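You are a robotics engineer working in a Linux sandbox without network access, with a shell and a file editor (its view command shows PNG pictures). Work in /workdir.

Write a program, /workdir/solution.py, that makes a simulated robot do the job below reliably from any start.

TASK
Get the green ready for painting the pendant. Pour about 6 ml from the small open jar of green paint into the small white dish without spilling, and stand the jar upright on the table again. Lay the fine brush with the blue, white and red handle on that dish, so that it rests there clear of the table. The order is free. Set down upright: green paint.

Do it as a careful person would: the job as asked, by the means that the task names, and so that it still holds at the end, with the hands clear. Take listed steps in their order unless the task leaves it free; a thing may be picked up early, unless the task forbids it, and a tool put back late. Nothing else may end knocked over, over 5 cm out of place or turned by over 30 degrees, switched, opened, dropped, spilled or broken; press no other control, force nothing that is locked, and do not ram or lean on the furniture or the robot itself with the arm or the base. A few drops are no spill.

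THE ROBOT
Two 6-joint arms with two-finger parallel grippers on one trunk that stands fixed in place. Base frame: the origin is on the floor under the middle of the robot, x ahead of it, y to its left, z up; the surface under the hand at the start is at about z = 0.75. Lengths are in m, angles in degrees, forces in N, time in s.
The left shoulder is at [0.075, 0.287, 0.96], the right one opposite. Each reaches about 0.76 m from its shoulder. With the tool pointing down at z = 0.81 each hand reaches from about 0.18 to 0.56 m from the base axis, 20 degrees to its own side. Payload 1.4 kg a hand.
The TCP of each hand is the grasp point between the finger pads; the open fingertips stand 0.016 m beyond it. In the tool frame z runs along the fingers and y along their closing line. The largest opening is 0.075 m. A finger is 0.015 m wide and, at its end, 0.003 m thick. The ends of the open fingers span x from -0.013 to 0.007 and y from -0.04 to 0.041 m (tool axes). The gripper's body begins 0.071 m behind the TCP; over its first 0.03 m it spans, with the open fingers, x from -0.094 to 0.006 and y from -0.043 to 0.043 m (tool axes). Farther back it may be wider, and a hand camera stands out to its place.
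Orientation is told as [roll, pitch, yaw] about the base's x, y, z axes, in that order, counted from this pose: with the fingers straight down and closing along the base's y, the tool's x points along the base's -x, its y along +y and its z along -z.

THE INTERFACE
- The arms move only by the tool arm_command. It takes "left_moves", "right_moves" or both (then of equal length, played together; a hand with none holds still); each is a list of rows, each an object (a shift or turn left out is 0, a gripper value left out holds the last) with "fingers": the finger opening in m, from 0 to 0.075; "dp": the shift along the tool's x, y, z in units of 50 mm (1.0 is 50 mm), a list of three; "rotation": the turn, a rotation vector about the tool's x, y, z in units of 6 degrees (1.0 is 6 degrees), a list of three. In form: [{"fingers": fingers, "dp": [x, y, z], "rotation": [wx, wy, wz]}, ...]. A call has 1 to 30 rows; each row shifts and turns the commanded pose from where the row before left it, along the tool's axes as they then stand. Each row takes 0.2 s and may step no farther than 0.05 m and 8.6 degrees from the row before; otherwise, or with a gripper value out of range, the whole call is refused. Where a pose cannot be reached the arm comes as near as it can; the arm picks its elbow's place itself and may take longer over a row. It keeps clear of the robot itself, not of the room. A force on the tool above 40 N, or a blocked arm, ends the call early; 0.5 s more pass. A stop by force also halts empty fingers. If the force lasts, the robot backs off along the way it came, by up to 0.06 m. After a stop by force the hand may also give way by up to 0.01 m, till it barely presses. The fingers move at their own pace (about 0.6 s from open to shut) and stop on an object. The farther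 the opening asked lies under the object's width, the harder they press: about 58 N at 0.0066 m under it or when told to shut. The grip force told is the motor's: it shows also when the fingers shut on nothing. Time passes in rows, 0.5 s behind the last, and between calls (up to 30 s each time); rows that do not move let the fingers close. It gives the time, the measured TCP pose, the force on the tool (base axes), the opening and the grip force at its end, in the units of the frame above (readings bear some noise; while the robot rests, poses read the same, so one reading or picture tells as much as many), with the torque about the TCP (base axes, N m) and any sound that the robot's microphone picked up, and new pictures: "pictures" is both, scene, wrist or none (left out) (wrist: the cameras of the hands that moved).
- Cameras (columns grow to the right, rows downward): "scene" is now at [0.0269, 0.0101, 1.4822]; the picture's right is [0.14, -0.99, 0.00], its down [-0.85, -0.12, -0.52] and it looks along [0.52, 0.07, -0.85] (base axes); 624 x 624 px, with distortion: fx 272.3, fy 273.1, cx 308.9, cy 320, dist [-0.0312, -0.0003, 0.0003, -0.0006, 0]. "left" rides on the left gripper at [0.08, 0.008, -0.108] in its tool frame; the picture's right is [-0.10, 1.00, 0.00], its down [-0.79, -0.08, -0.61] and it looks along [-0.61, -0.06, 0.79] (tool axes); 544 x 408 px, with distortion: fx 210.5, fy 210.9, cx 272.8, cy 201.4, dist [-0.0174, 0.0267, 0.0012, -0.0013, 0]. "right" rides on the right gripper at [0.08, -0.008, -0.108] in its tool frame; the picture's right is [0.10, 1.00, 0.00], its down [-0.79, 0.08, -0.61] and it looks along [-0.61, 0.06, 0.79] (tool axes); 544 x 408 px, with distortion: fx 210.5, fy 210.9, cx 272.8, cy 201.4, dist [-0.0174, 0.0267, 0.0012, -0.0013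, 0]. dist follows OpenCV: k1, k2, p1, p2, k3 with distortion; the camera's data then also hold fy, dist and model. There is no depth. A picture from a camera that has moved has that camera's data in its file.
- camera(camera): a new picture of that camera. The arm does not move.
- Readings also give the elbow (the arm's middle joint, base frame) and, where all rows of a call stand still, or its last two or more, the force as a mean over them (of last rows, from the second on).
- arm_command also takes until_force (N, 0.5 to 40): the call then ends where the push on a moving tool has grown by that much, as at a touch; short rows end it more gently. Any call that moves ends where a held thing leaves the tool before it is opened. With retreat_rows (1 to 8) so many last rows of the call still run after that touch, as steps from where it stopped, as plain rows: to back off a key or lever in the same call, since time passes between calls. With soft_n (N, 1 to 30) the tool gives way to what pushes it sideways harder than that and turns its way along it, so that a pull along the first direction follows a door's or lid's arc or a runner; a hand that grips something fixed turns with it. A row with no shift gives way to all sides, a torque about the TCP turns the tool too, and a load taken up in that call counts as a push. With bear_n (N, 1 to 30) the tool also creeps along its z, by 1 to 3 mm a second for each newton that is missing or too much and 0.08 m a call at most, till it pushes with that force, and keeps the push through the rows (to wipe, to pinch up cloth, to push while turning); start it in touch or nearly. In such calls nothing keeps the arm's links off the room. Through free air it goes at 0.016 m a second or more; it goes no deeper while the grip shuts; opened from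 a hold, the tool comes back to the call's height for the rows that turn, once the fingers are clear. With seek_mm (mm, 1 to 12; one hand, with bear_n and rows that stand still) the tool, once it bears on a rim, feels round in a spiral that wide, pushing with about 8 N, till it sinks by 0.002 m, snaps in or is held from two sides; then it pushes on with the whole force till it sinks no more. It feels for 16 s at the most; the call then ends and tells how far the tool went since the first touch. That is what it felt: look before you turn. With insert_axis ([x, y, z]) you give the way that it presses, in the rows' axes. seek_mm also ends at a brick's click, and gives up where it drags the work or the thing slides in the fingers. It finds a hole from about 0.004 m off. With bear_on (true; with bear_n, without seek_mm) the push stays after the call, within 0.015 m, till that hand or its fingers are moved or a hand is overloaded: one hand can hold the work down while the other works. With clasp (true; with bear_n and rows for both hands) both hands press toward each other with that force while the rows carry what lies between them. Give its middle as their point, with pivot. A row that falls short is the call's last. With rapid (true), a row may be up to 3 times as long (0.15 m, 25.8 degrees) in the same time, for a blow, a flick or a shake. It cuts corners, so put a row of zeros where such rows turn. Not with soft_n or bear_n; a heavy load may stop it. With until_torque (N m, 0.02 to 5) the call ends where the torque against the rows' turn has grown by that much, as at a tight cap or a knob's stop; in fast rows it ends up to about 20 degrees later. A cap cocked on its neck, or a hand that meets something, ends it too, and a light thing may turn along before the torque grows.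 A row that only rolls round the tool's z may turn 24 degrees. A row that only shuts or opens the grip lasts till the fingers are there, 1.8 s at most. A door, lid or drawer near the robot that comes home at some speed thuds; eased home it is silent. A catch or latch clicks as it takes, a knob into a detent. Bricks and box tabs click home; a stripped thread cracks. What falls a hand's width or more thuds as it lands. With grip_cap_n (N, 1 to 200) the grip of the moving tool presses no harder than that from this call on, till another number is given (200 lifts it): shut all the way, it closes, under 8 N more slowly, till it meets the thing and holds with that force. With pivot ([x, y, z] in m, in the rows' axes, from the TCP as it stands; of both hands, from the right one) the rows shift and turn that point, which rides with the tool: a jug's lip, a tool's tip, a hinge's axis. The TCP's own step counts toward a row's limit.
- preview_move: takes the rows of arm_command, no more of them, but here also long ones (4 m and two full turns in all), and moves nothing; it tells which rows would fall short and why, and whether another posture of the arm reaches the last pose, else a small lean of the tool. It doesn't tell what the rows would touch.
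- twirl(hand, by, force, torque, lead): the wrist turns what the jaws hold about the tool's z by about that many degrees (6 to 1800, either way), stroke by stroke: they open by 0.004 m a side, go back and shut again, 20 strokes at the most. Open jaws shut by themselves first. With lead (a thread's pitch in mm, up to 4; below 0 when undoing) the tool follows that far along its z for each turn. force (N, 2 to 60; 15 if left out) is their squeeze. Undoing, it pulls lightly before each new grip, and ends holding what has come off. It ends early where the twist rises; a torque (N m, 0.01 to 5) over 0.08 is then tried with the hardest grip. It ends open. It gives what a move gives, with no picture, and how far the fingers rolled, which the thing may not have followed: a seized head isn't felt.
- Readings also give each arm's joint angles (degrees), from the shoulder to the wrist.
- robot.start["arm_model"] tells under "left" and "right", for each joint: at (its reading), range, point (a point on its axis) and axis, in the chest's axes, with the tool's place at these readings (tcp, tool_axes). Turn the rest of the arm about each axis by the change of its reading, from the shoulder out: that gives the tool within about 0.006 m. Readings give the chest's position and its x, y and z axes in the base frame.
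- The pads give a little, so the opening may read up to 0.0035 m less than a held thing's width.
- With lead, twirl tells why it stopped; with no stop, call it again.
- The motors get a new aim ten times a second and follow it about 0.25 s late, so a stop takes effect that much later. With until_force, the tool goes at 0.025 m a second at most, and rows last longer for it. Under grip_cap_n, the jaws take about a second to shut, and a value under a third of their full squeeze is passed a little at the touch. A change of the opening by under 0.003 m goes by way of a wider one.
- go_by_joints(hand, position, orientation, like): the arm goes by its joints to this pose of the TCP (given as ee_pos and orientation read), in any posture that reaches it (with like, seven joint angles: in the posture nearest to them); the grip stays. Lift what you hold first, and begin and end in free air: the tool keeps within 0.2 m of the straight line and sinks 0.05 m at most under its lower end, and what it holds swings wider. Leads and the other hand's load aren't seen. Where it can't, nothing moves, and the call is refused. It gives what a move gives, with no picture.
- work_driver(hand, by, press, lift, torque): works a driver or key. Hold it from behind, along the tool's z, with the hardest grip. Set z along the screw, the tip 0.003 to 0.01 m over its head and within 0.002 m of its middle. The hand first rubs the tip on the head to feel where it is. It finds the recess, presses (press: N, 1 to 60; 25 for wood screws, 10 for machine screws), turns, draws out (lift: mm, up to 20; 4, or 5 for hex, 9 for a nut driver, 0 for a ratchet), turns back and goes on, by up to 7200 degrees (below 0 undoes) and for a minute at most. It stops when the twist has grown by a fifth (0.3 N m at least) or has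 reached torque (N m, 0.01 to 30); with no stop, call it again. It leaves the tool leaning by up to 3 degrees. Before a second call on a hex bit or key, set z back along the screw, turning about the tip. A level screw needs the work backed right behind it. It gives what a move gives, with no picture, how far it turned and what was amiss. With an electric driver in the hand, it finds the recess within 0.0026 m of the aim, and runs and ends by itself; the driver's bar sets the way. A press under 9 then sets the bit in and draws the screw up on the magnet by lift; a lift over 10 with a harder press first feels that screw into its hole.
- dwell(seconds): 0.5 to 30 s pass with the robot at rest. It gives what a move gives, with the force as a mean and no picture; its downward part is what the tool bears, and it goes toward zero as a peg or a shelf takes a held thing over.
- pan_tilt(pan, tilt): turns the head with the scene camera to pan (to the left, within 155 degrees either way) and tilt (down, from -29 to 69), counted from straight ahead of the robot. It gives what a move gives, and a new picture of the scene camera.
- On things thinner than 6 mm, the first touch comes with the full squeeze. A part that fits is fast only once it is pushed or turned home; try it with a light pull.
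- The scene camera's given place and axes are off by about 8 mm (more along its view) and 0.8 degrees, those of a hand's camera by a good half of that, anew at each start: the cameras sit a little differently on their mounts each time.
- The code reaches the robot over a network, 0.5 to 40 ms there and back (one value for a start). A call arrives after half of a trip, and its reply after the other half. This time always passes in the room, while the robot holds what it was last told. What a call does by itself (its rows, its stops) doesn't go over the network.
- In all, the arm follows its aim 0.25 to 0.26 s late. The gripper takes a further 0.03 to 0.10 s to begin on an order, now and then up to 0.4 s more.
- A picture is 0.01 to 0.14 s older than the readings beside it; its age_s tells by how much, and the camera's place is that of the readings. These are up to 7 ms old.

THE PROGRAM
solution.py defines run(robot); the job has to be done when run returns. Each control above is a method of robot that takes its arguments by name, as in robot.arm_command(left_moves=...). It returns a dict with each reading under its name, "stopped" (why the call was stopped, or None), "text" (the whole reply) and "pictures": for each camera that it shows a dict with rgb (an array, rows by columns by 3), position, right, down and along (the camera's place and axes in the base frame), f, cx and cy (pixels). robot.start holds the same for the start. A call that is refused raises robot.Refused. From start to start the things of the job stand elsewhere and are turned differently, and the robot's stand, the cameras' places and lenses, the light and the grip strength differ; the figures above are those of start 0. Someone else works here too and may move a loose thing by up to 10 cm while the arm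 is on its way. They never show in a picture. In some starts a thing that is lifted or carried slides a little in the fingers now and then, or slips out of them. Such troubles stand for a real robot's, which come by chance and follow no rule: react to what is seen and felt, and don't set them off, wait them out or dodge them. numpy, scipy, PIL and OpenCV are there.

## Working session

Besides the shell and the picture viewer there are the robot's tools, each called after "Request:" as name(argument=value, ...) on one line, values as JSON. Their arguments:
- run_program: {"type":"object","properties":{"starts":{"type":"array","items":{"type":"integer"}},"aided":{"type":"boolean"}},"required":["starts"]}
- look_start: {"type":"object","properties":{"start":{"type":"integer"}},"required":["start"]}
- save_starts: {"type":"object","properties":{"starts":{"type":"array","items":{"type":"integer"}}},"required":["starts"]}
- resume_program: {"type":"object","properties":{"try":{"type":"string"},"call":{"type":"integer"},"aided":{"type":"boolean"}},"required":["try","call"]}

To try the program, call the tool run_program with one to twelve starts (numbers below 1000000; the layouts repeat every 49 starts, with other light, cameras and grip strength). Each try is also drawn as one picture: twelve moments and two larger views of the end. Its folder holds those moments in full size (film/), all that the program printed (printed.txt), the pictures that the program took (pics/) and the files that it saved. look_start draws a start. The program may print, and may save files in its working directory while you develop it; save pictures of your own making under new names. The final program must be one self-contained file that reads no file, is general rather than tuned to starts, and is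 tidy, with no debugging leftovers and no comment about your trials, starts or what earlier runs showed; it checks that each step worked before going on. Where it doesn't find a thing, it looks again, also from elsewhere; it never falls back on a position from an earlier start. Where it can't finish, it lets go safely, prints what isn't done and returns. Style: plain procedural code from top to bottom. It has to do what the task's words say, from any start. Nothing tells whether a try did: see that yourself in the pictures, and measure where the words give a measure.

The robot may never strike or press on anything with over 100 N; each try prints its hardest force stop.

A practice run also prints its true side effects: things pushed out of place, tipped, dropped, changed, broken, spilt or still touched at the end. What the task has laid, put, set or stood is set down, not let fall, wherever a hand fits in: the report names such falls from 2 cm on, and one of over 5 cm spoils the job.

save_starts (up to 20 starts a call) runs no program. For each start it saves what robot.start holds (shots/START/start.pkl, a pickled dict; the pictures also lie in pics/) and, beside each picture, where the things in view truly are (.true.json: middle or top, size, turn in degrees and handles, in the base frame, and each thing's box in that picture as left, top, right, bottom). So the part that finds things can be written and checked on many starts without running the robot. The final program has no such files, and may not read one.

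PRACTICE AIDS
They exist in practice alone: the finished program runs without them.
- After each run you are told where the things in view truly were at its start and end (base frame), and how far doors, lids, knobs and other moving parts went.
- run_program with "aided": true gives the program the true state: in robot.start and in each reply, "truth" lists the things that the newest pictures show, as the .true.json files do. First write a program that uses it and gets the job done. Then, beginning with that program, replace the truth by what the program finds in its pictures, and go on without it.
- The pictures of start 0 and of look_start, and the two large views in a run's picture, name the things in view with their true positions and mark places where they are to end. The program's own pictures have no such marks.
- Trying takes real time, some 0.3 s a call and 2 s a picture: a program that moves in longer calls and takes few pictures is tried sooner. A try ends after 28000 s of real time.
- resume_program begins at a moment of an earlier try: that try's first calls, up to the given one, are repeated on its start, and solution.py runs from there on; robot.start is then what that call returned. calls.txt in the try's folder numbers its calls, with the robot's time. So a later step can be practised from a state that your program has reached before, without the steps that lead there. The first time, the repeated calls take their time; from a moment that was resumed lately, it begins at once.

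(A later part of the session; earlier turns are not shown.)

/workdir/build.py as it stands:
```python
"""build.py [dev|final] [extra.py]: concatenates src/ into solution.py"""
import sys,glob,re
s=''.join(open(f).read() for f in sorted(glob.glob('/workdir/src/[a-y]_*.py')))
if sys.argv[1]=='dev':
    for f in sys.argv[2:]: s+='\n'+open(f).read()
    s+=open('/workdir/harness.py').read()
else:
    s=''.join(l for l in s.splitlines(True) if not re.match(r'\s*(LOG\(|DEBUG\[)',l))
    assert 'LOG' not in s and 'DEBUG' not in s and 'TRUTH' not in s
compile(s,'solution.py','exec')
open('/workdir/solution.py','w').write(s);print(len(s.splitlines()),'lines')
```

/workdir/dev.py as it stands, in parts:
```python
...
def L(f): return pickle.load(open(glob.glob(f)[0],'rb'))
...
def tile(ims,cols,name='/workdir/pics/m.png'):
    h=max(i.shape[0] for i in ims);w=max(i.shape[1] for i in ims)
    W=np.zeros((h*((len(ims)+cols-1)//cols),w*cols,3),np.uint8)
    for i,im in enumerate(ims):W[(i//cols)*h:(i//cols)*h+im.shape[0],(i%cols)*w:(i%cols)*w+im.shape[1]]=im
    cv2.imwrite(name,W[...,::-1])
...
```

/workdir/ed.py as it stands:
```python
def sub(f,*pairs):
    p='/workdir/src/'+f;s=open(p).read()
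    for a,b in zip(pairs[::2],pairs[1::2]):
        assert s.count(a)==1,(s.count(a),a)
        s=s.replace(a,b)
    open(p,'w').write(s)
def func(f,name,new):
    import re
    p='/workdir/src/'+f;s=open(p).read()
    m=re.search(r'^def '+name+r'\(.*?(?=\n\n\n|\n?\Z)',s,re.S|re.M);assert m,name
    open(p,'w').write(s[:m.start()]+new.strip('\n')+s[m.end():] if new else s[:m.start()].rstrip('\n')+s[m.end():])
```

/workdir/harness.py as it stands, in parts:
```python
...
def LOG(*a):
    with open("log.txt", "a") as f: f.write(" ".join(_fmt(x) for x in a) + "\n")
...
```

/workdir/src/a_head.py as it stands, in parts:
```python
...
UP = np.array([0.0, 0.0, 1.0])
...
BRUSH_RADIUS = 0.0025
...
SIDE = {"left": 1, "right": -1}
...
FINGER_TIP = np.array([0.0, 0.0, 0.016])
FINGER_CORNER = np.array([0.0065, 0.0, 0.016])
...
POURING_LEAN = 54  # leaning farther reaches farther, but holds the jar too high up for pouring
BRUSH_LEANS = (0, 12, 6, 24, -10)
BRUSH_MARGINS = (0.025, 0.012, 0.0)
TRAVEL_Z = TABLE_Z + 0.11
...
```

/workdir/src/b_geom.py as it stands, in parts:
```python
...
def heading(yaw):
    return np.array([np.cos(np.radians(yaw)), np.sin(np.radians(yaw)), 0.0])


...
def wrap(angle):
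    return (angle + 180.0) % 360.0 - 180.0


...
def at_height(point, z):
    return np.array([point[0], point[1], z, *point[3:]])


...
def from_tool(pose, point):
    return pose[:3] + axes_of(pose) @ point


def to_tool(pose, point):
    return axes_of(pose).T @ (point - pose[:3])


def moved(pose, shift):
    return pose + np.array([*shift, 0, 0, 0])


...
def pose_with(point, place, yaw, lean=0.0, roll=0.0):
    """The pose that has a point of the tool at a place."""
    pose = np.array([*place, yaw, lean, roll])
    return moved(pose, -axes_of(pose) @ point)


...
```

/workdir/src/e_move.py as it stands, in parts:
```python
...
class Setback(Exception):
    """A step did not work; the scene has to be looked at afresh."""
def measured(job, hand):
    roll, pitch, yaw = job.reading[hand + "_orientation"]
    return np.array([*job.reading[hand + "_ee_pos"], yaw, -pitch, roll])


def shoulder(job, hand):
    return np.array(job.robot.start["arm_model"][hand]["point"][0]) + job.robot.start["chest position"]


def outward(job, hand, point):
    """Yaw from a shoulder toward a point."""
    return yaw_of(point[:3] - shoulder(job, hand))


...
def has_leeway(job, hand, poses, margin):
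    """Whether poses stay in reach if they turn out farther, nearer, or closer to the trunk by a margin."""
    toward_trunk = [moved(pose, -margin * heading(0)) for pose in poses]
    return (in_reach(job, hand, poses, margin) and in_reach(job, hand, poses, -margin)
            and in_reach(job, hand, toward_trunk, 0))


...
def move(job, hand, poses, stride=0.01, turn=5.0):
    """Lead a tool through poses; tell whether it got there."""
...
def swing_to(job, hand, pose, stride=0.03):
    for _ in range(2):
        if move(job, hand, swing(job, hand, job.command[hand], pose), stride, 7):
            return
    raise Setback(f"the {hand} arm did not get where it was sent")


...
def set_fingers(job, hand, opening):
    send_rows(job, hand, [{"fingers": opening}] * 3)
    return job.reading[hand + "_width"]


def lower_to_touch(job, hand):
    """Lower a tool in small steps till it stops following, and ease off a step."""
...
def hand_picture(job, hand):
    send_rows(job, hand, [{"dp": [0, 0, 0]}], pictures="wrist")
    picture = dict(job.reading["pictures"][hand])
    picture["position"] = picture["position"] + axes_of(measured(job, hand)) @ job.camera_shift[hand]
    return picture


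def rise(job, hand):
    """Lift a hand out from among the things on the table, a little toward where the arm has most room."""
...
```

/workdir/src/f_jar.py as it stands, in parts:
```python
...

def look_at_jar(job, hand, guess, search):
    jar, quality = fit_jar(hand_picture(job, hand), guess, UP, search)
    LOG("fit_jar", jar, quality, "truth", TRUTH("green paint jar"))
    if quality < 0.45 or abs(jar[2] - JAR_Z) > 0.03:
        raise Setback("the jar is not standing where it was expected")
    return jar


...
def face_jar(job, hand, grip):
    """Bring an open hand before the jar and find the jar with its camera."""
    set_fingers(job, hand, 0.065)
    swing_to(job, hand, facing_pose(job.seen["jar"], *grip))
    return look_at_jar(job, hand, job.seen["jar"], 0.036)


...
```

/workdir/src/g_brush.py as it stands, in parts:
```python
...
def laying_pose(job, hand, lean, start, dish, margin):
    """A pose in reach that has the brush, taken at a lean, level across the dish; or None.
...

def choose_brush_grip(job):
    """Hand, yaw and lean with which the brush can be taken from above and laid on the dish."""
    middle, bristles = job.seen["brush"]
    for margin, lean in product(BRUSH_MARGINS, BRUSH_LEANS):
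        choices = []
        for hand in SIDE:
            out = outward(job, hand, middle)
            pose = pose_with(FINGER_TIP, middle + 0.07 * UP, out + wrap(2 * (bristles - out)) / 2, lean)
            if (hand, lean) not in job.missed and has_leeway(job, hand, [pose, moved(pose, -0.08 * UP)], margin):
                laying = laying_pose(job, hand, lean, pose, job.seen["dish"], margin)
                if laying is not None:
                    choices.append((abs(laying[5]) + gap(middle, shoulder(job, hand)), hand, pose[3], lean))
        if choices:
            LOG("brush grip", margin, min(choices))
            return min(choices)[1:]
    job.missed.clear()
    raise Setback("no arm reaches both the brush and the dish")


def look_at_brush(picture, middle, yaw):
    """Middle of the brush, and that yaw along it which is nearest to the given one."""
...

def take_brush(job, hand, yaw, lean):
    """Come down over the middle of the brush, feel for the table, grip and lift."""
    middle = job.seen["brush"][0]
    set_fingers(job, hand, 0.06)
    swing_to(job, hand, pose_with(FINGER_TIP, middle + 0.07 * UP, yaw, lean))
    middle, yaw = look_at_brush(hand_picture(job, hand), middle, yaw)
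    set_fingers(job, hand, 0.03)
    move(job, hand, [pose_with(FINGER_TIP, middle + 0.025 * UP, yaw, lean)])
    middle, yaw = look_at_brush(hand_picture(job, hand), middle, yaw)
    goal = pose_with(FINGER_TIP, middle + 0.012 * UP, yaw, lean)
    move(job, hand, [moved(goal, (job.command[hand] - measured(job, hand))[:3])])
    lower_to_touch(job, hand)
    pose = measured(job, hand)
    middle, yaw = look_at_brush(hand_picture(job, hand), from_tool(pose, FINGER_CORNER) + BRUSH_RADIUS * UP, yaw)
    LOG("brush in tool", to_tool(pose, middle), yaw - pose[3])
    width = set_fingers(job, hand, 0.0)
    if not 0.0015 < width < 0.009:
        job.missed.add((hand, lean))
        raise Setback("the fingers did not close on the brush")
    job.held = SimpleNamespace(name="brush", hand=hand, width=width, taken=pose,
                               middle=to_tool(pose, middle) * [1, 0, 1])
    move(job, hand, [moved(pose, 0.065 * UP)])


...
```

View /workdir/runs/027_start12/film.png

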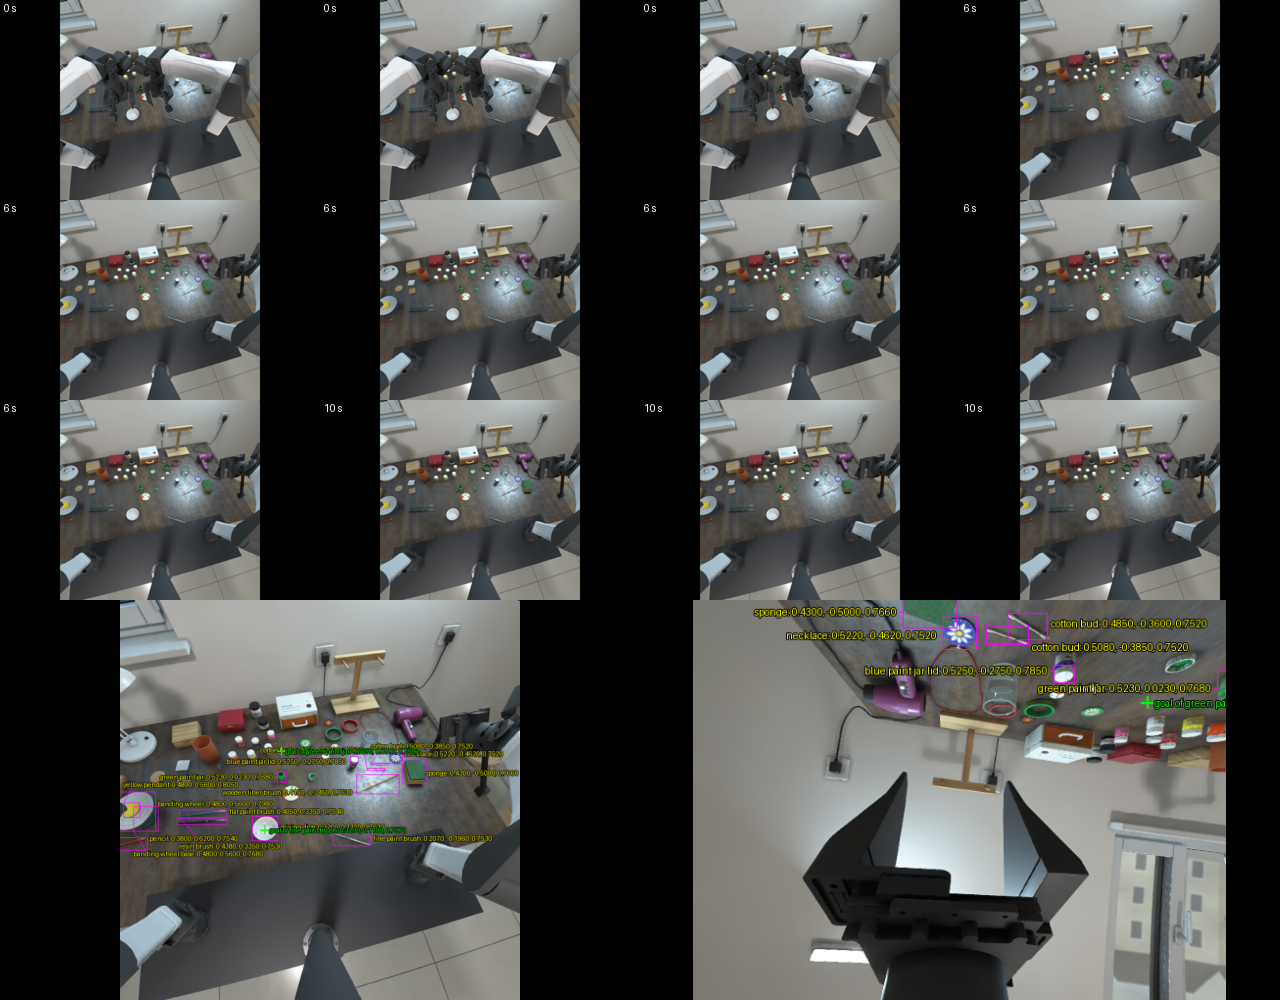

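```bash
cd /workdir && cat ed.py && cat > e1.py <<'EOF'
from ed import *
sub('a_head.py','''BRUSH_LEANS = (0, 12, 6, 24, -10)
''','''
# Grips on the brush, the best first: lean and skew. Close to the trunk the hand fits in only when it faces
# away from it; the fingers then come down askew over the brush and turn it as they close.
BRUSH_GRIPS = ((0, 0), (12, 0), (6, 0), (24, 0), (-18, 0), *product((0, -18), (20, -20, 40, -40)),
               *product((0, -18), (58, -58)))
''')
func('g_brush.py','choose_brush_grip','''def choose_brush_grip(job):
    """Hand, yaw, lean and skew with which the brush can be taken from above and laid on the dish."""
    middle, bristles = job.seen["brush"]
    for margin, (lean, skew) in product(BRUSH_MARGINS, BRUSH_GRIPS):
        choices = []
        for hand in SIDE:
            out = outward(job, hand, middle)
            pose = pose_with(FINGER_TIP, middle + 0.07 * UP, out + wrap(2 * (bristles + skew - out)) / 2, lean)
            if (hand, lean, skew) in job.missed or not has_leeway(job, hand, [pose, moved(pose, -0.08 * UP)], margin):
                continue
            laying = laying_pose(job, hand, lean, pose, job.seen["dish"], margin)
            if laying is not None:
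                choices.append((abs(laying[5]) + gap(middle, shoulder(job, hand)), hand, pose[3], lean, skew))
        if choices:
            LOG("brush grip", margin, min(choices))
            return min(choices)[1:]
    job.missed.clear()
    raise Setback("no arm reaches both the brush and the dish")
''')
func('g_brush.py','take_brush','''def take_brush(job, hand, yaw, lean, skew):
    """Come down over the middle of the brush, feel for the table, grip and lift."""
    middle, along = job.seen["brush"][0], yaw - skew
    set_fingers(job, hand, 0.06)
    swing_to(job, hand, pose_with(FINGER_TIP, middle + 0.07 * UP, yaw, lean))
    middle, along = look_at_brush(hand_picture(job, hand), middle, along)
    set_fingers(job, hand, min(0.03 / heading(skew)[0] + abs(skew) / 3000, 0.074))
    move(job, hand, [pose_with(FINGER_TIP, middle + 0.025 * UP, along + skew, lean)])
    middle, along = look_at_brush(hand_picture(job, hand), middle, along)
    goal = pose_with(FINGER_TIP, middle + 0.012 * UP, along + skew, lean)
    move(job, hand, [moved(goal, (job.command[hand] - measured(job, hand))[:3])])
    lower_to_touch(job, hand)
    pose = measured(job, hand)
    table = min(from_tool(pose, FINGER_CORNER * [side, 1, 1])[2] for side in (1, -1))
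    middle, along = look_at_brush(hand_picture(job, hand), at_height(middle, table + BRUSH_RADIUS), along)
    LOG("brush in tool", to_tool(pose, middle), along - pose[3])
    width = set_fingers(job, hand, 0.0)
    if not 0.0015 < width < 0.009:
        job.missed.add((hand, lean, skew))
        raise Setback("the fingers did not close on the brush")
    job.held = SimpleNamespace(name="brush", hand=hand, width=width, taken=pose,
                               middle=to_tool(pose, middle) * [1, 0, 1])
    rise(job, hand)
''')
sub('f_jar.py','''def look_at_jar(job, hand, guess, search):''','''def look_at_jar(job, hand, guess, search, least=0.35):''','if quality < 0.45 or abs(jar[2]','if quality < least or abs(jar[2]','job.seen["jar"], 0.036)','job.seen["jar"], 0.036, 0.45)')
EOF
python e1.py && python build.py dev && cat src/c_scene.py
```

```text
def sub(f,*pairs):
    p='/workdir/src/'+f;s=open(p).read()
    for a,b in zip(pairs[::2],pairs[1::2]):
        assert s.count(a)==1,(s.count(a),a)
        s=s.replace(a,b)
    open(p,'w').write(s)
def func(f,name,new):
    import re
    p='/workdir/src/'+f;s=open(p).read()
    m=re.search(r'^def '+name+r'\(.*?(?=\n\n\n|\n?\Z)',s,re.S|re.M);assert m,name
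    open(p,'w').write(s[:m.start()]+new.strip('\n')+s[m.end():] if new else s[:m.start()].rstrip('\n')+s[m.end():])
1086 lines


# ---------------------------------------------------------------- finding things

def greenness(rgb):
    rgb = rgb.astype(np.float32)
    return (rgb[..., 1] - np.maximum(rgb[..., 0], rgb[..., 2])) / (rgb[..., 1] + 20)


def search_dish(picture, middle, half, least=0.5, cell=0.002):
    """Middle of the rim of a pale disc of the dish's size, or None."""
    grid = level_grid(at_height(middle, RIM_Z), half, cell)
    pale = np.log(cv2.GaussianBlur(top_view(picture, grid).min(-1), (0, 0), 0.7) + 15)
    steps = []
    for yaw in range(0, 360, 15):
        way = heading(yaw) / cell
        steps.append(shifted(pale, way * (DISH_RADIUS - 0.004)) - shifted(pale, way * (DISH_RADIUS + 0.005)))
    score = np.sort(np.minimum(steps, 0.8), axis=0)[3:18].mean(0)
    best = np.unravel_index(score.argmax(), score.shape)
    DEBUG["dish"] = score, grid
    LOG("search_dish", score[best], grid[best])
    return grid[best] if score[best] > least else None


def jar_likeness(picture, green, place):
    """How much the picture looks like the standing jar at a place: all green, with little green around it."""
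    outline = jar_outline(picture, place, UP)
    size = np.ptp(outline, axis=0).mean()
    window = np.mgrid[-25:26, -25:26].T * size / 25 + outline.mean(0)
    inside = np.zeros(window.shape[:2], np.uint8)
    cv2.fillPoly(inside, [np.round((outline - window[0, 0]) * 25 / size).astype(np.int32)], 1)
    away = cv2.distanceTransform(1 - inside, cv2.DIST_L2, 3)
    inside, around = inside > 0, (away > 2) & (away < 11)
    green, pale = sample(green, window), sample(picture["rgb"], window).min(-1)
    whiteness = np.log((np.percentile(pale[inside], 70) + 15) / (np.median(pale[around]) + 15))
    DEBUG["f"] = np.clip(green[inside] / 0.3, 0, 1).mean(), np.mean(green[around] > 0.15), whiteness
    return np.clip(green[inside] / 0.3, 0, 1).mean() - 0.8 * np.mean(green[around] > 0.15) - max(whiteness, -0.2) / 2


def search_jar(picture, middle, half, dish):
    """Middle of the standing jar, or None; paint in the dish does not count."""
    green = greenness(picture["rgb"])
    grid = level_grid(at_height(middle, JAR_Z), half, 0.003)
    blobs = cv2.GaussianBlur(np.maximum(greenness(top_view(picture, grid)), 0), (0, 0), 3)
    peaks = (blobs > 0.1) & (blobs == ndimage.maximum_filter(blobs, 5)) & (gap(grid, dish) > DISH_RADIUS)
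    places = grid[ndimage.binary_dilation(peaks, iterations=2)]
    scores = [jar_likeness(picture, green, place) for place in places]
    DEBUG["jar"] = list(zip(scores, places))
    LOG("search_jar", *max(DEBUG["jar"], key=lambda e: e[0], default=()))
    return places[np.argmax(scores)] if max(scores, default=0) > 0.6 else None


def search_brush(picture, middle, half, cell=0.002, yaws=range(0, 180, 3)):
    """(middle, yaw toward the bristles) of a thin line that is red, then white, then blue; or None."""
    grid = level_grid(middle, half, cell)
    r, g, b = np.moveaxis(np.log(top_view(picture, grid) + 20), -1, 0)
    colours = np.stack([r - g, (r + g + b) / 3, b - r], -1)
    best = (0.0, None, None)
    size = int(np.hypot(*grid.shape[:2]))
    for yaw in yaws:
        cos, sin = heading(yaw)[:2]
        matrix = np.array([[sin, cos, 0], [cos, -sin, 0]])
        matrix[:, 2] = np.array(half[::-1]) / cell - matrix[:, :2].sum(1) * size / 2
        turned = cv2.warpAffine(colours, matrix, (size, size), flags=cv2.INTER_LINEAR | cv2.WARP_INVERSE_MAP)
        aside = round(0.008 / cell)
        ridge = turned - np.maximum(np.roll(turned, aside, 0), np.roll(turned, -aside, 0))
        ridge = np.clip(ridge / np.float32([0.35, 0.3, 0.35]), -0.3, 1)
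        for sense in (1, -1):
            parts = []
            for channel, (first, last) in enumerate(BRUSH_BANDS):
                mean = cv2.blur(ridge[..., channel], (round((last - first) / cell) | 1, 1))
                parts.append(np.maximum(np.roll(mean, -sense * round((first + last) / 2 / cell), 1), 0))
            score = parts[0] * (0.3 + 0.7 * parts[1]) * (0.05 + 0.95 * parts[2])
            row, column = np.unravel_index(score.argmax(), score.shape)
            if score[row, column] > best[0]:
                offset = (column - size / 2) * heading(yaw) + (row - size / 2) * heading(yaw + 90)
                best = (score[row, column], middle + offset * cell, yaw + 90 - 90 * sense)
    DEBUG["brush"] = best
    LOG("search_brush", *best)
    return best[1:] if best[0] > 0.08 else None


def free_room(picture, grid, jar):
    """For each point of the table, the distance to the nearest thing other than the jar."""
    cell = gap(grid[0, 0], grid[0, 1])
    view = top_view(picture, grid).astype(np.uint8)
    bare = cv2.medianBlur(view, round(0.16 / cell) | 1)
    free = np.abs(np.log((view + 20.0) / (bare + 20.0))).max(-1) < 0.35
    sight = jar - picture["position"]
    free |= gap(grid, jar + sight * (TABLE_Z - jar[2]) / sight[2]) < 0.04
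    return ndimage.distance_transform_edt(free) * cell
```

Request:
run_program(starts=[12,14,19,23,37,38], aided=true)

```text
start 12: the program ran to its end; ended at 143 s after 828 calls; force stops 0; side effects: none; picture: runs/028_start12/film.png
truly, at the start (base frame, m): green paint jar middle [0.523, 0.023, 0.768], turned -44.0 degrees; mixing dish middle [0.32, 0.11, 0.763], turned 110.0 degrees; work table top [0.665, 0.0, 0.75], turned -90.0 degrees; fine paint brush middle [0.207, -0.196, 0.753], turned 58.0 degrees; half-painted pendant middle [0.45, -0.001, 0.751], turned -90.0 degrees; green paint jar lid middle [0.502, -0.097, 0.755], turned -90.0 degrees; flat paint brush middle [0.405, 0.335, 0.754], turned -98.0 degrees; blue paint jar lid middle [0.525, -0.275, 0.785], turned -80.0 degrees; wooden liner brush middle [0.415, -0.345, 0.753], turned 103.0 degrees; blue paint jar middle [0.525, -0.275, 0.768], turned -80.0 degrees; resin brush middle [0.438, 0.335, 0.753], turned -94.0 degrees; red and white earring middle [0.597, -0.174, 0.751], turned 122.0 degrees; cotton bud middle [0.485, -0.36, 0.752], turned 70.0 degrees
truly, at the end (base frame, m): green paint jar middle [0.461, 0.07, 0.768], turned -112.0 degrees; mixing dish middle [0.32, 0.11, 0.763], turned 111.0 degrees; work table top [0.665, 0.0, 0.75], turned -90.0 degrees; fine paint brush middle [0.207, -0.196, 0.753], turned 58.0 degrees; yellow pendant middle [0.48, 0.56, 0.805], turned -90.0 degrees; sponge middle [0.43, -0.5, 0.766]; banding wheel middle [0.48, 0.56, 0.798], turned to -0.0 degrees (shut 0.0, open 360.0); flat paint brush middle [0.405, 0.335, 0.754], turned -98.0 degrees; resin brush middle [0.438, 0.335, 0.753], turned -94.0 degrees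; wooden liner brush middle [0.415, -0.345, 0.753], turned 103.0 degrees; banding wheel base middle [0.48, 0.56, 0.768], turned -90.0 degrees; pencil middle [0.38, 0.62, 0.754], turned -86.0 degrees; cotton bud middle [0.485, -0.36, 0.752], turned 70.0 degrees; cotton bud middle [0.508, -0.385, 0.752], turned 81.0 degrees; necklace middle [0.522, -0.462, 0.752], turned -90.0 degrees; blue paint jar lid middle [0.525, -0.275, 0.785], turned -80.0 degrees
truly, parts that move: banding wheel turns from 0 (shut) to 360 (open) degrees: -0 at the start, -0 to -0 on the way, -0 at the end
Setback: no arm reaches both the brush and the dish
Setback: no arm reaches both the brush and the dish
Setback: no arm reaches both the brush and the dish
Setback: no arm reaches both the brush and the dish
Setback: no arm reaches both the brush and the dish
Setback: no arm reaches both the brush and the dish
Setback: no arm reaches both the brush and the dish
Not done: laying the brush on the dish

start 14: the program ran to its end; ended at 219 s after 789 calls; force stops 0; side effects: none; picture: runs/028_start14/film.png
truly, at the start (base frame, m): green paint jar middle [0.418, -0.074, 0.768], turned 168.0 degrees; mixing dish middle [0.362, 0.174, 0.763], turned -21.0 degrees; work table top [0.715, 0.0, 0.75], turned -90.0 degrees; fine paint brush middle [0.213, -0.142, 0.753], turned -53.0 degrees; half-painted pendant middle [0.5, -0.001, 0.751], turned -90.0 degrees; green paint jar lid middle [0.552, -0.097, 0.755], turned -90.0 degrees; flat paint brush middle [0.455, 0.335, 0.754], turned -98.0 degrees; blue paint jar lid middle [0.575, -0.275, 0.785], turned -80.0 degrees; wooden liner brush middle [0.465, -0.345, 0.753], turned 103.0 degrees; resin brush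 middle [0.488, 0.335, 0.753], turned -94.0 degrees; blue paint jar middle [0.575, -0.275, 0.768], turned -80.0 degrees; cotton bud middle [0.535, -0.36, 0.752], turned 70.0 degrees; red and white earring middle [0.647, -0.174, 0.751], turned 122.0 degrees; cotton bud middle [0.558, -0.385, 0.752], turned 81.0 degrees
truly, at the end (base frame, m): green paint jar middle [0.478, 0.09, 0.768], turned -134.0 degrees; mixing dish middle [0.362, 0.174, 0.763], turned -21.0 degrees; work table top [0.715, 0.0, 0.75], turned -90.0 degrees; fine paint brush middle [0.213, -0.142, 0.753], turned -53.0 degrees; sponge middle [0.48, -0.5, 0.766]; wooden liner brush middle [0.465, -0.345, 0.753], turned 103.0 degrees; yellow pendant middle [0.53, 0.56, 0.805], turned -90.0 degrees; flat paint brush middle [0.455, 0.335, 0.754], turned -98.0 degrees; banding wheel middle [0.53, 0.56, 0.798], turned to -0.0 degrees (shut 0.0, open 360.0); resin brush middle [0.488, 0.335, 0.753], turned -94.0 degrees; cotton bud middle [0.535, -0.36, 0.752], turned 70.0 degrees; pencil middle [0.43, 0.62, 0.754], turned -86.0 degrees; cotton bud middle [0.558, -0.385, 0.752], turned 81.0 degrees; necklace middle [0.573, -0.463, 0.752], turned -93.0 degrees; banding wheel base middle [0.53, 0.56, 0.768], turned -90.0 degrees; blue paint jar lid middle [0.575, -0.275, 0.785], turned -80.0 degrees
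truly, parts that move: banding wheel turns from 0 (shut) to 360 (open) degrees: -0 at the start, -0 to -0 on the way, -0 at the end; hair dryer switch slides from 0 (shut) to 24 (open) mm: -0 at the start, -0 to -0 on the way, -0 at the end
Setback: the fingers did not close on the brush
Setback: no arm reaches both the brush and the dish
Setback: no arm reaches both the brush and the dish
Setback: no arm reaches both the brush and the dish
Setback: no arm reaches both the brush and the dish
Setback: no arm reaches both the brush and the dish
Setback: no arm reaches both the brush and the dish
Not done: laying the brush on the dish

start 19: the program ran to its end; ended at 192 s after 787 calls; force stops 0; side effects: necklace tipped; necklace cord was pushed out of place; necklace cord is still touched; picture: runs/028_start19/film.png
truly, at the start (base frame, m): green paint jar middle [0.65, 0.075, 0.768], turned -17.0 degrees; mixing dish middle [0.308, 0.102, 0.763], turned 117.0 degrees; work table top [0.715, 0.05, 0.75], turned -90.0 degrees; fine paint brush middle [0.204, -0.109, 0.753], turned 78.0 degrees; flat paint brush middle [0.455, 0.385, 0.754], turned -98.0 degrees; resin brush middle [0.488, 0.385, 0.753], turned -94.0 degrees; half-painted pendant middle [0.5, 0.049, 0.751], turned -90.0 degrees; green paint jar lid middle [0.552, -0.047, 0.755], turned -90.0 degrees; wooden liner brush middle [0.465, -0.295, 0.753], turned 103.0 degrees; blue paint jar lid middle [0.575, -0.225, 0.785], turned -80.0 degrees; blue paint jar middle [0.575, -0.225, 0.768], turned -80.0 degrees; cotton bud middle [0.535, -0.31, 0.752], turned 70.0 degrees; yellow paint jar lid middle [0.705, 0.178, 0.785], turned -68.0 degrees; orange paint jar lid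 middle [0.714, 0.253, 0.785], turned -124.0 degrees; yellow paint jar middle [0.705, 0.178, 0.768], turned -68.0 degrees; red and white earring middle [0.647, -0.124, 0.751], turned 122.0 degrees
truly, at the end (base frame, m): green paint jar middle [0.429, 0.037, 0.768], turned -72.0 degrees; mixing dish middle [0.308, 0.102, 0.763], turned 117.0 degrees; work table top [0.715, 0.05, 0.75], turned -90.0 degrees; fine paint brush middle [0.189, -0.102, 0.753], turned 61.0 degrees; necklace middle [0.344, -0.4, 0.952], turned -167.0 degrees; necklace cord middle [0.424, -0.41, 0.871]; sponge middle [0.479, -0.448, 0.766]; flat paint brush middle [0.455, 0.385, 0.754], turned -98.0 degrees; resin brush middle [0.488, 0.385, 0.753], turned -94.0 degrees; wooden liner brush middle [0.465, -0.295, 0.753], turned 103.0 degrees; yellow pendant middle [0.53, 0.61, 0.805], turned -90.0 degrees; banding wheel middle [0.53, 0.61, 0.798], turned to -0.0 degrees (shut 0.0, open 360.0); cotton bud middle [0.535, -0.31, 0.752], turned 70.0 degrees; cotton bud middle [0.558, -0.335, 0.752], turned 81.0 degrees; pencil middle [0.43, 0.67, 0.754], turned -86.0 degrees; banding wheel base middle [0.53, 0.61, 0.768], turned -90.0 degrees
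truly, parts that move: banding wheel turns from 0 (shut) to 360 (open) degrees: -0 at the start, -0 to -0 on the way, -0 at the end
Setback: the fingers did not close on the brush
Setback: the fingers did not close on the brush
Setback: no arm reaches both the brush and the dish
Setback: no arm reaches both the brush and the dish
Setback: no arm reaches both the brush and the dish
Setback: no arm reaches both the brush and the dish
Setback: no arm reaches both the brush and the dish
Not done: laying the brush on the dish

start 23: the program ran to its end; ended at 215 s after 334 calls; force stops 0; side effects: none; picture: runs/028_start23/film.png
truly, at the start (base frame, m): green paint jar middle [0.44, -0.143, 0.768], turned 100.0 degrees; mixing dish middle [0.35, 0.08, 0.763], turned 129.0 degrees; work table top [0.715, 0.0, 0.75], turned -90.0 degrees; fine paint brush middle [0.219, -0.102, 0.753], turned -98.0 degrees; sponge middle [0.48, -0.5, 0.766]; wooden liner brush middle [0.465, -0.345, 0.753], turned 103.0 degrees; half-painted pendant middle [0.5, -0.001, 0.751], turned -90.0 degrees; cotton bud middle [0.535, -0.36, 0.752], turned 70.0 degrees; flat paint brush middle [0.455, 0.335, 0.754], turned -98.0 degrees; cotton bud middle [0.558, -0.385, 0.752], turned 81.0 degrees; necklace middle [0.572, -0.462, 0.752], turned -90.0 degrees; resin brush middle [0.488, 0.335, 0.753], turned -94.0 degrees; blue paint jar lid middle [0.575, -0.275, 0.785], turned -80.0 degrees; green paint jar lid middle [0.552, -0.097, 0.755], turned -90.0 degrees; blue paint jar middle [0.575, -0.275, 0.768], turned -80.0 degrees
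truly, at the end (base frame, m): green paint jar middle [0.426, -0.047, 0.768], turned 124.0 degrees; mixing dish middle [0.35, 0.08, 0.763], turned 128.0 degrees; work table top [0.715, 0.0, 0.75], turned -90.0 degrees; fine paint brush middle [0.344, 0.09, 0.778], turned 145.0 degrees; flat paint brush middle [0.455, 0.335, 0.754], turned -98.0 degrees; sponge middle [0.48, -0.5, 0.766]; yellow pendant middle [0.53, 0.56, 0.805], turned -90.0 degrees; resin brush middle [0.488, 0.335, 0.753], turned -94.0 degrees; banding wheel middle [0.53, 0.56, 0.798], turned to -0.0 degrees (shut 0.0, open 360.0); wooden liner brush middle [0.465, -0.345, 0.753], turned 103.0 degrees; pencil middle [0.43, 0.62, 0.754], turned -86.0 degrees; banding wheel base middle [0.53, 0.56, 0.768], turned -90.0 degrees; cotton bud middle [0.535, -0.36, 0.752], turned 70.0 degrees; cotton bud middle [0.558, -0.385, 0.752], turned 81.0 degrees; necklace middle [0.572, -0.462, 0.752], turned -90.0 degrees; blue paint jar lid middle [0.575, -0.275, 0.785], turned -80.0 degrees
truly, parts that move: banding wheel turns from 0 (shut) to 360 (open) degrees: -0 at the start, -0 to -0 on the way, -0 at the end
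Setback: the brush is not where it was expected
Setback: the brush is not where it was expected
Setback: the fingers did not close on the brush

start 37: the program ran to its end; ended at 157 s after 170 calls; force stops 0; side effects: none; picture: runs/028_start37/film.png
truly, at the start (base frame, m): green paint jar middle [0.553, 0.028, 0.768], turned 98.0 degrees; mixing dish middle [0.257, 0.117, 0.763], turned 175.0 degrees; work table top [0.715, 0.0, 0.75], turned -90.0 degrees; fine paint brush middle [0.24, -0.191, 0.753], turned 46.0 degrees; half-painted pendant middle [0.5, -0.001, 0.751], turned -90.0 degrees; flat paint brush middle [0.455, 0.335, 0.754], turned -98.0 degrees; resin brush middle [0.488, 0.335, 0.753], turned -94.0 degrees; green paint jar lid middle [0.552, -0.097, 0.755], turned -90.0 degrees; wooden liner brush middle [0.465, -0.345, 0.753], turned 103.0 degrees; blue paint jar lid middle [0.575, -0.275, 0.785], turned -80.0 degrees; blue paint jar middle [0.575, -0.275, 0.768], turned -80.0 degrees
truly, at the end (base frame, m): green paint jar middle [0.374, 0.036, 0.768], turned 31.0 degrees; mixing dish middle [0.257, 0.117, 0.763], turned 175.0 degrees; work table top [0.715, 0.0, 0.75], turned -90.0 degrees; fine paint brush middle [0.259, 0.123, 0.778], turned 9.0 degrees; sponge middle [0.48, -0.5, 0.766]; flat paint brush middle [0.455, 0.335, 0.754], turned -98.0 degrees; yellow pendant middle [0.53, 0.56, 0.805], turned -90.0 degrees; wooden liner brush middle [0.465, -0.345, 0.753], turned 103.0 degrees; banding wheel middle [0.53, 0.56, 0.798], turned to -0.0 degrees (shut 0.0, open 360.0); resin brush middle [0.488, 0.335, 0.753], turned -94.0 degrees; pencil middle [0.43, 0.62, 0.754], turned -86.0 degrees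; banding wheel base middle [0.53, 0.56, 0.768], turned -90.0 degrees; cotton bud middle [0.535, -0.36, 0.752], turned 70.0 degrees; cotton bud middle [0.558, -0.385, 0.752], turned 81.0 degrees; necklace middle [0.572, -0.462, 0.752], turned -90.0 degrees; blue paint jar lid middle [0.575, -0.275, 0.785], turned -80.0 degrees
truly, parts that move: banding wheel turns from 0 (shut) to 360 (open) degrees: -0 at the start, -0 to -0 on the way, -0 at the end

start 38: the program ran to its end; ended at 263 s after 487 calls; force stops 0; side effects: none; picture: runs/028_start38/film.png
truly, at the start (base frame, m): green paint jar middle [0.593, -0.175, 0.768], turned -44.0 degrees; mixing dish middle [0.326, 0.074, 0.763], turned 138.0 degrees; work table top [0.665, -0.05, 0.75], turned -90.0 degrees; fine paint brush middle [0.218, -0.12, 0.753], turned 102.0 degrees; wooden liner brush middle [0.415, -0.395, 0.753], turned 103.0 degrees; sponge middle [0.43, -0.55, 0.766]; flat paint brush middle [0.405, 0.285, 0.754], turned -98.0 degrees; resin brush middle [0.438, 0.285, 0.753], turned -94.0 degrees; cotton bud middle [0.485, -0.41, 0.752], turned 70.0 degrees; half-painted pendant middle [0.45, -0.051, 0.751], turned -90.0 degrees; cotton bud middle [0.508, -0.435, 0.752], turned 81.0 degrees; necklace middle [0.522, -0.512, 0.752], turned -90.0 degrees; blue paint jar lid middle [0.525, -0.325, 0.785], turned -80.0 degrees; blue paint jar middle [0.525, -0.325, 0.768], turned -80.0 degrees; water glass middle [0.6, -0.415, 0.787], turned -90.0 degrees; yellow paint jar lid middle [0.655, 0.078, 0.785], turned -68.0 degrees
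truly, at the end (base frame, m): green paint jar middle [0.375, -0.051, 0.768], turned -47.0 degrees; mixing dish middle [0.326, 0.074, 0.763], turned 138.0 degrees; work table top [0.665, -0.05, 0.75], turned -90.0 degrees; fine paint brush middle [0.218, -0.12, 0.753], turned 102.0 degrees; yellow pendant middle [0.48, 0.51, 0.805], turned -90.0 degrees; wooden liner brush middle [0.415, -0.395, 0.753], turned 103.0 degrees; banding wheel middle [0.48, 0.51, 0.798], turned to -0.0 degrees (shut 0.0, open 360.0); sponge middle [0.43, -0.55, 0.766]; cotton bud middle [0.485, -0.41, 0.752], turned 70.0 degrees; pencil middle [0.38, 0.57, 0.754], turned -86.0 degrees; banding wheel base middle [0.48, 0.51, 0.768], turned -90.0 degrees; cotton bud middle [0.508, -0.435, 0.752], turned 81.0 degrees; blue paint jar lid middle [0.525, -0.325, 0.785], turned -80.0 degrees; flat paint brush middle [0.405, 0.285, 0.754], turned -98.0 degrees; necklace middle [0.522, -0.512, 0.752], turned -90.0 degrees; blue paint jar middle [0.525, -0.325, 0.768], turned -80.0 degrees
truly, parts that move: banding wheel turns from 0 (shut) to 360 (open) degrees: -0 at the start, -0 to -0 on the way, -0 at the end
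Setback: the brush is not where it was expected
Setback: the brush is not where it was expected
Setback: the brush is not where it was expected
Setback: the brush is not where it was expected
Setback: the brush is not where it was expected
Setback: the brush is not where it was expected
Setback: the brush is not where it was expected
Not done: laying the brush on the dish
```

```bash
cd /workdir && for s in 12 14 19 23 38; do echo "== $s"; grep -h "^search_brush\|^brush grip\|^PRINT\|^brush in tool" runs/028_start$s/log.txt | cut -c1-120 | head -14; done
```

```text
== 12
search_brush 0.0812 [0.7533 -0.2747 0.75] 111
PRINT Setback: no arm reaches both the brush and the dish
search_brush 0.07868 [0.7533 -0.2747 0.75] 111
search_brush 0.08452 [0.7559 -0.2759 0.75] 111
PRINT Setback: no arm reaches both the brush and the dish
search_brush 0.07683 [0.7533 -0.2747 0.75] 111
search_brush 0.09433 [0.7559 -0.2759 0.75] 111
PRINT Setback: no arm reaches both the brush and the dish
search_brush 0.08539 [0.7533 -0.2747 0.75] 111
PRINT Setback: no arm reaches both the brush and the dish
search_brush 0.08068 [0.7533 -0.2747 0.75] 111
PRINT Setback: no arm reaches both the brush and the dish
search_brush 0.08056 [0.7533 -0.2747 0.75] 111
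PRINT Setback: no arm reaches both the brush and the dish
== 14
search_brush 0.06602 [0.8202 -0.2705 0.75] 111
search_brush 0.07881 [0.8143 -0.2663 0.75] 111
search_brush 0.07854 [0.8228 -0.2716 0.75] 111
search_brush 0.073 [0.468 -0.3709 0.75] 279
search_brush 0.2146 [0.5804 -0.4628 0.75] 162
brush grip 0.025 [22.27 right -18 24 0]
search_brush 0.2235 [0.6161 -0.4989 0.75] 161
search_brush 0.2262 [0.6139 -0.5008 0.75] 162
search_brush 0.2545 [0.6073 -0.5001 0.7569] 161
brush in tool [0.0088 -0.0013 0.0122] -1
PRINT Setback: the fingers did not close on the brush
search_brush 0.06851 [0.8195 -0.2686 0.75] 111
search_brush 0.06894 [0.8169 -0.2675 0.75] 111
search_brush 0.09709 [0.8235 -0.2735 0.75] 111
== 19
search_brush 0.3859 [0.2183 -0.1162 0.75] 78
brush grip 0.025 [0.2424 right 38 -18 -40]
search_brush 0.3752 [0.1954 -0.111 0.75] 76
search_brush 0.4028 [0.1967 -0.1119 0.75] 75
search_brush 0.2479 [0.1976 -0.1106 0.7556] 74
brush in tool [-0.0011 0.0006 0.0151] 38.2
PRINT Setback: the fingers did not close on the brush
search_brush 0.08779 [0.6227 -0.4555 0.75] 162
brush grip 0 [0.5837 right -18 24 0]
search_brush 0.268 [0.6062 -0.4433 0.75] 162
search_brush 0.2311 [0.6129 -0.447 0.75] 162
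search_brush 0.2378 [0.6062 -0.4496 0.7537] 162
brush in tool [0.0113 -0.0071 0.0109] 0.1
PRINT Setback: the fingers did not close on the brush
== 23
search_brush 0.4742 [0.2249 -0.1029 0.75] 261
brush grip 0.025 [0.2568 right 41 -18 -40]
search_brush 0.4028 [0.2161 -0.1038 0.75] 259
search_brush 0.01015 [0.2075 -0.1365 0.75] 263
PRINT Setback: the brush is not where it was expected
search_brush 0.4784 [0.2249 -0.1029 0.75] 261
brush grip 0.025 [0.2568 right 41 -18 -40]
search_brush 0.4808 [0.2161 -0.1038 0.75] 259
search_brush 0.04352 [0.2192 -0.0947 0.75] 260
PRINT Setback: the brush is not where it was expected
search_brush 0.4686 [0.2249 -0.1029 0.75] 261
brush grip 0.025 [0.2568 right 41 -18 -40]
search_brush 0.5047 [0.2161 -0.1038 0.75] 259
search_brush 0.087 [0.2182 -0.0945 0.75] 260
== 38
search_brush 0.6101 [0.2241 -0.132 0.75] 102
brush grip 0.025 [0.2347 right -38 0 40]
search_brush 0.6924 [0.219 -0.1203 0.75] 102
search_brush 0.08311 [0.2158 -0.1051 0.75] 100
search_brush 0.001228 [0.184 -0.113 0.7527] -84
PRINT Setback: the brush is not where it was expected
search_brush 0.5992 [0.2241 -0.132 0.75] 102
brush grip 0.025 [0.2347 right -38 -18 40]
search_brush 0.6218 [0.2169 -0.1197 0.75] 102
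search_brush 0.1217 [0.2183 -0.124 0.75] 102
search_brush 0.04253 [0.217 -0.1114 0.7517] 107
PRINT Setback: the brush is not where it was expected
search_brush 0.6012 [0.2241 -0.132 0.75] 102
brush grip 0.025 [0.2347 right -38 -18 40]
```

```bash
cd /workdir && cat dev.py show.py; for s in 12 14 19 23 38; do echo $s $(ls runs/028_start$s/*.pkl | sed 's/.*\/c//; s/.pkl//; s/_scene/S/; s/_right/r/; s/_left/l/' | tr '\n' ' '); done; grep -A32 -m1 "^brush grip" runs/028_start19/log.txt | grep -v pv | cut -c1-150
```

```text
import json,pickle,sys,time,glob
DEBUG={}
def LOG(*a):pass
def TRUTH(n):pass
for _f in sorted(glob.glob('/workdir/src/[a-y]_*.py')): exec(compile(open(_f).read(),_f,'exec'))
np.set_printoptions(precision=1,suppress=True,linewidth=170)
def L(f): return pickle.load(open(glob.glob(f)[0],'rb'))
def rpose(r,h):
    return np.array(r[h+'_ee_pos']),Rotation.from_euler('xyz',r[h+'_orientation'],degrees=True).as_matrix()@TOOL_DOWN
def intool(r,h):
    p,R=rpose(r,h);P=dict(r['pictures'][h]);P['position']=R.T@(P['position']-p)
    for k in ['right','down','along']:P[k]=R.T@P[k]
    return P
def rays(P,uv):
    x=cv2.undistortPoints(np.array(uv,float).reshape(-1,1,2),np.array([[P['f'],0,P['cx']],[0,P['fy'],P['cy']],[0,0,1]]),P['dist'])[:,0]
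    return np.c_[x,np.ones(len(x))]@np.array([P['right'],P['down'],P['along']])
def tile(ims,cols,name='/workdir/pics/m.png'):
    h=max(i.shape[0] for i in ims);w=max(i.shape[1] for i in ims)
    W=np.zeros((h*((len(ims)+cols-1)//cols),w*cols,3),np.uint8)
    for i,im in enumerate(ims):W[(i//cols)*h:(i//cols)*h+im.shape[0],(i%cols)*w:(i%cols)*w+im.shape[1]]=im
    cv2.imwrite(name,W[...,::-1])
import re
def cases(runs,key):
    """(name, calibrated picture, pose, reply, logged vector, log line) for each log line starting with key"""
    for d in sorted(glob.glob('/workdir/runs/'+runs)):
        sh={};n=None
        for l in open(d+'/log.txt'):
            m=re.match(r'camera (\w+) \[(.*?)\]',l)
            if m: sh[m[1]]=np.array(m[2].split(),float)
            m=re.match(r'\s+#(\d+) t=\S+ ([lr])P',l)
            if m: n=int(m[1]);h={'l':'left','r':'right'}[m[2]]
            if l.startswith(key):
                r=L(f'{d}/c{n:03d}_{h}.pkl');P=dict(r['pictures'][h]);o=r[h+'_orientation'];pose=np.array([*r[h+'_ee_pos'],o[2],-o[1],o[0]])
                P['position']=P['position']+axes_of(pose)@sh[h];r['hand']=h
                m=re.search(r'\[([-\d.e ]+)\]',l)
                yield d.split('/')[-1].replace('_start','_')+'#%d'%n,P,pose,r,m and np.array(m[1].split(),float),l
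def truth(r,n): return [t for t in r['truth'] if t['name']==n][0]
def crop_outline(P,out,name,half=45,sc=3):
    c=out.mean(0).round().astype(int);im=cv2.getRectSubPix(P['rgb'],(2*half+1,2*half+1),tuple(map(float,c)))
    im=cv2.resize(np.clip(im*1.4,0,255).astype(np.uint8),None,fx=sc,fy=sc,interpolation=cv2.INTER_CUBIC)
    cv2.polylines(im,[np.round(((out-c+half+.5)*sc-.5)*16).astype(np.int32)],True,(255,0,0),1,cv2.LINE_AA,4)
    im=im[::-1,::-1].copy();cv2.putText(im,name,(2,12),0,0.45,(255,255,0));return im
import sys
exec(open('/workdir/dev.py').read())
# show.py run cols scale calls...
run=sys.argv[1];cols=int(sys.argv[2]);sc=float(sys.argv[3]);ims=[]
fs=sorted(glob.glob(f'/workdir/runs/{run}/c*.pkl'))
if len(sys.argv)>4: fs=[f for f in fs if str(int(f.split('/')[-1][1:4])) in sys.argv[4:]]
for f in fs:
    r=L(f);k=list(r['pictures'])[0];im=r['pictures'][k]['rgb']
    im=im[::-1,::-1] if k!='scene' else cv2.resize(im[190:426,150:464],(544,408))
    im=cv2.resize(im,None,fx=sc,fy=sc,interpolation=cv2.INTER_AREA if sc<1 else cv2.INTER_CUBIC)
    cv2.putText(im,f.split('/')[-2][4:]+' '+f.split('/')[-1][:6],(2,12),0,0.45,(255,255,0));ims.append(im)
tile(ims,cols)
12 002l 004r 005S 022l 032l 036l 040l 045l 047l 049l 051l 057l 062l 066l 070l 072l 074l 076l 088l 090S 195S 196S 301S 302S 407S 512S 617S 722S 827S 828S
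14 002l 004r 005S 024l 034l 038l 042l 047l 049l 051l 053l 055l 057l 062l 067l 071l 075l 077l 079l 081l 094l 096S 097S 098S 100l 103r 129r 132r 141r 147S 148S 149S 251S 252S 253S 358S 359S 360S 465S 466S 467S 572S 573S 574S 679S 680S 681S 786S 787S 788S 789S
19 002l 004r 005S 022l 032l 036l 040l 045l 047l 049l 051l 053l 055l 061l 066l 070l 074l 076l 078l 080l 094l 096S 146r 149r 156r 162S 244r 247r 261r 267S 366S 471S 576S 681S 786S 787S
23 002l 004r 005S 024l 034l 038l 043l 045l 047l 049l 051l 058l 063l 067l 071l 073l 075l 082l 084S 139r 142r 147S 199r 202r 207S 259r 262r 269r 275S 276S 291r 294r 303r 315r 317r 329r 333S 334S
38 002l 004r 005S 033r 043r 047r 051r 056r 058r 060r 062r 064r 066r 068r 070r 076r 081r 085r 089r 091r 093r 105r 107S 140r 143r 152r 157S 201r 204r 213r 218S 264r 267r 272S 318r 321r 326S 371r 374r 379S 424r 427r 432S 478r 481r 486S 487S
brush grip 0.025 [0.2424 right 38 -18 -40]
   #144 t=112.5 r 3 [0.3391 -0.4413 1.022] [0.1 -49.7 -0.3] F [2 -2.3 1.7] w 0.0601 0
   #145 t=116.7 r 18 [0.2245 -0.1133 0.8334] [-0.6 17.3 38.2] F [-2.9 -4.3 1] w 0.0601 0.1
   #146 t=117.4 rP 1 [0.2245 -0.1133 0.8333] [-0.5 17.4 38.2] F [-1 -1.7 0.2] w 0.0601 0.1
search_brush 0.3752 [0.1954 -0.111 0.75] 76
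truth [[0.204 -0.109 0.753] 78 0]
   #147 t=118.8 r 3 [0.2244 -0.1132 0.8333] [-0.5 17.4 38.2] F [-0.7 -3.4 0.3] w 0.0532 0
   #148 t=120.5 r 6 [0.2034 -0.1059 0.7895] [-0.6 17.3 36.4] F [0 -0.2 1.4] w 0.0532 0.1
   #149 t=121.2 rP 1 [0.2034 -0.1059 0.7895] [-0.6 17.3 36.4] F [0.9 0.1 2.1] w 0.0532 0.1
search_brush 0.4028 [0.1967 -0.1119 0.75] 75
truth [[0.204 -0.109 0.753] 78 0]
   #150 t=122.2 r 2 [0.2013 -0.1089 0.7769] [-0.5 17.1 35.9] F [-0.9 0.2 0.3] w 0.0532 0.1
   #151 t=123.0 r 1 [0.2013 -0.109 0.7743] [-0.5 17.1 35.9] F [0.3 1.3 0.5] w 0.0532 0.1
   #152 t=123.7 r 1 [0.2007 -0.1091 0.7706] [-0.5 17.2 35.8] F [-1 0.1 1.6] w 0.0532 0.1
   #153 t=124.4 r 1 [0.2003 -0.1087 0.7702] [-0.5 17.2 35.9] F [-1.3 -0.6 4.5] w 0.0529 0
   #154 t=125.1 r 1 [0.2005 -0.1088 0.7701] [-0.5 17.2 35.8] F [0.5 0.5 6.3] w 0.0529 0.1
   #155 t=125.8 r 1 [0.2007 -0.109 0.7703] [-0.5 17.2 35.8] F [-0.3 0.1 4.4] w 0.0529 0.2
   #156 t=126.5 rP 1 [0.2007 -0.109 0.7702] [-0.5 17.2 35.8] F [-1.4 -0.2 4] w 0.0529 0.1
search_brush 0.2479 [0.1976 -0.1106 0.7556] 74
truth [[0.204 -0.109 0.753] 78 0]
brush in tool [-0.0011 0.0006 0.0151] 38.2
   #157 t=128.2 r 3 [0.2004 -0.1081 0.7692] [-0.3 17.2 35.6] F [-0.5 -0.7 3.4] w 0.0001 41.1
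PRINT Setback: the fingers did not close on the brush
   #158 t=129.5 l 3 [0.3383 0.4389 1.016] [-0.4 -50 0.3] F [1.6 -1.2 -1.5] w 0.0703 0.1
   #159 t=130.8 r 3 [0.2007 -0.11 0.7698] [-0.7 17.5 35.5] F [-0.1 -1.2 4.8] w 0.0251 0
   #160 t=132.9 r 8 [0.203 -0.1062 0.8324] [-0.9 18.5 35.1] F [-0.1 -0.4 -2.1] w 0.0251 0
   #161 t=135.8 r 12 [0.3411 -0.4403 1.017] [-0.2 -49.7 0.1] F [3.2 -1.3 2.9] w 0.0251 0.1
   #162 picture scene
search_dish 0.8 [0.318 0.09 0.776]
search_brush 0.08779 [0.6227 -0.4555 0.75] 162
```

```bash
cd /workdir && cat > t15.py <<'EOF'
exec(open('/workdir/dev.py').read())
ims=[]
for s,c in ((12,'090'),(14,'096'),(19,'162'),(19,'156'),(23,'142'),(38,'152')):
    r=L(f'runs/028_start{s}/c{c}_*.pkl');k=list(r['pictures'])[0];im=r['pictures'][k]['rgb']
    im=im[::-1,::-1].copy() if k!='scene' else cv2.resize(im[210:426,170:458],(544,408),interpolation=cv2.INTER_CUBIC)
    cv2.putText(im,f'{s} {c}',(2,12),0,0.45,(255,255,0));ims.append(im)
tile(ims,3)
EOF
python t15.py
```

```text
(no output)
```

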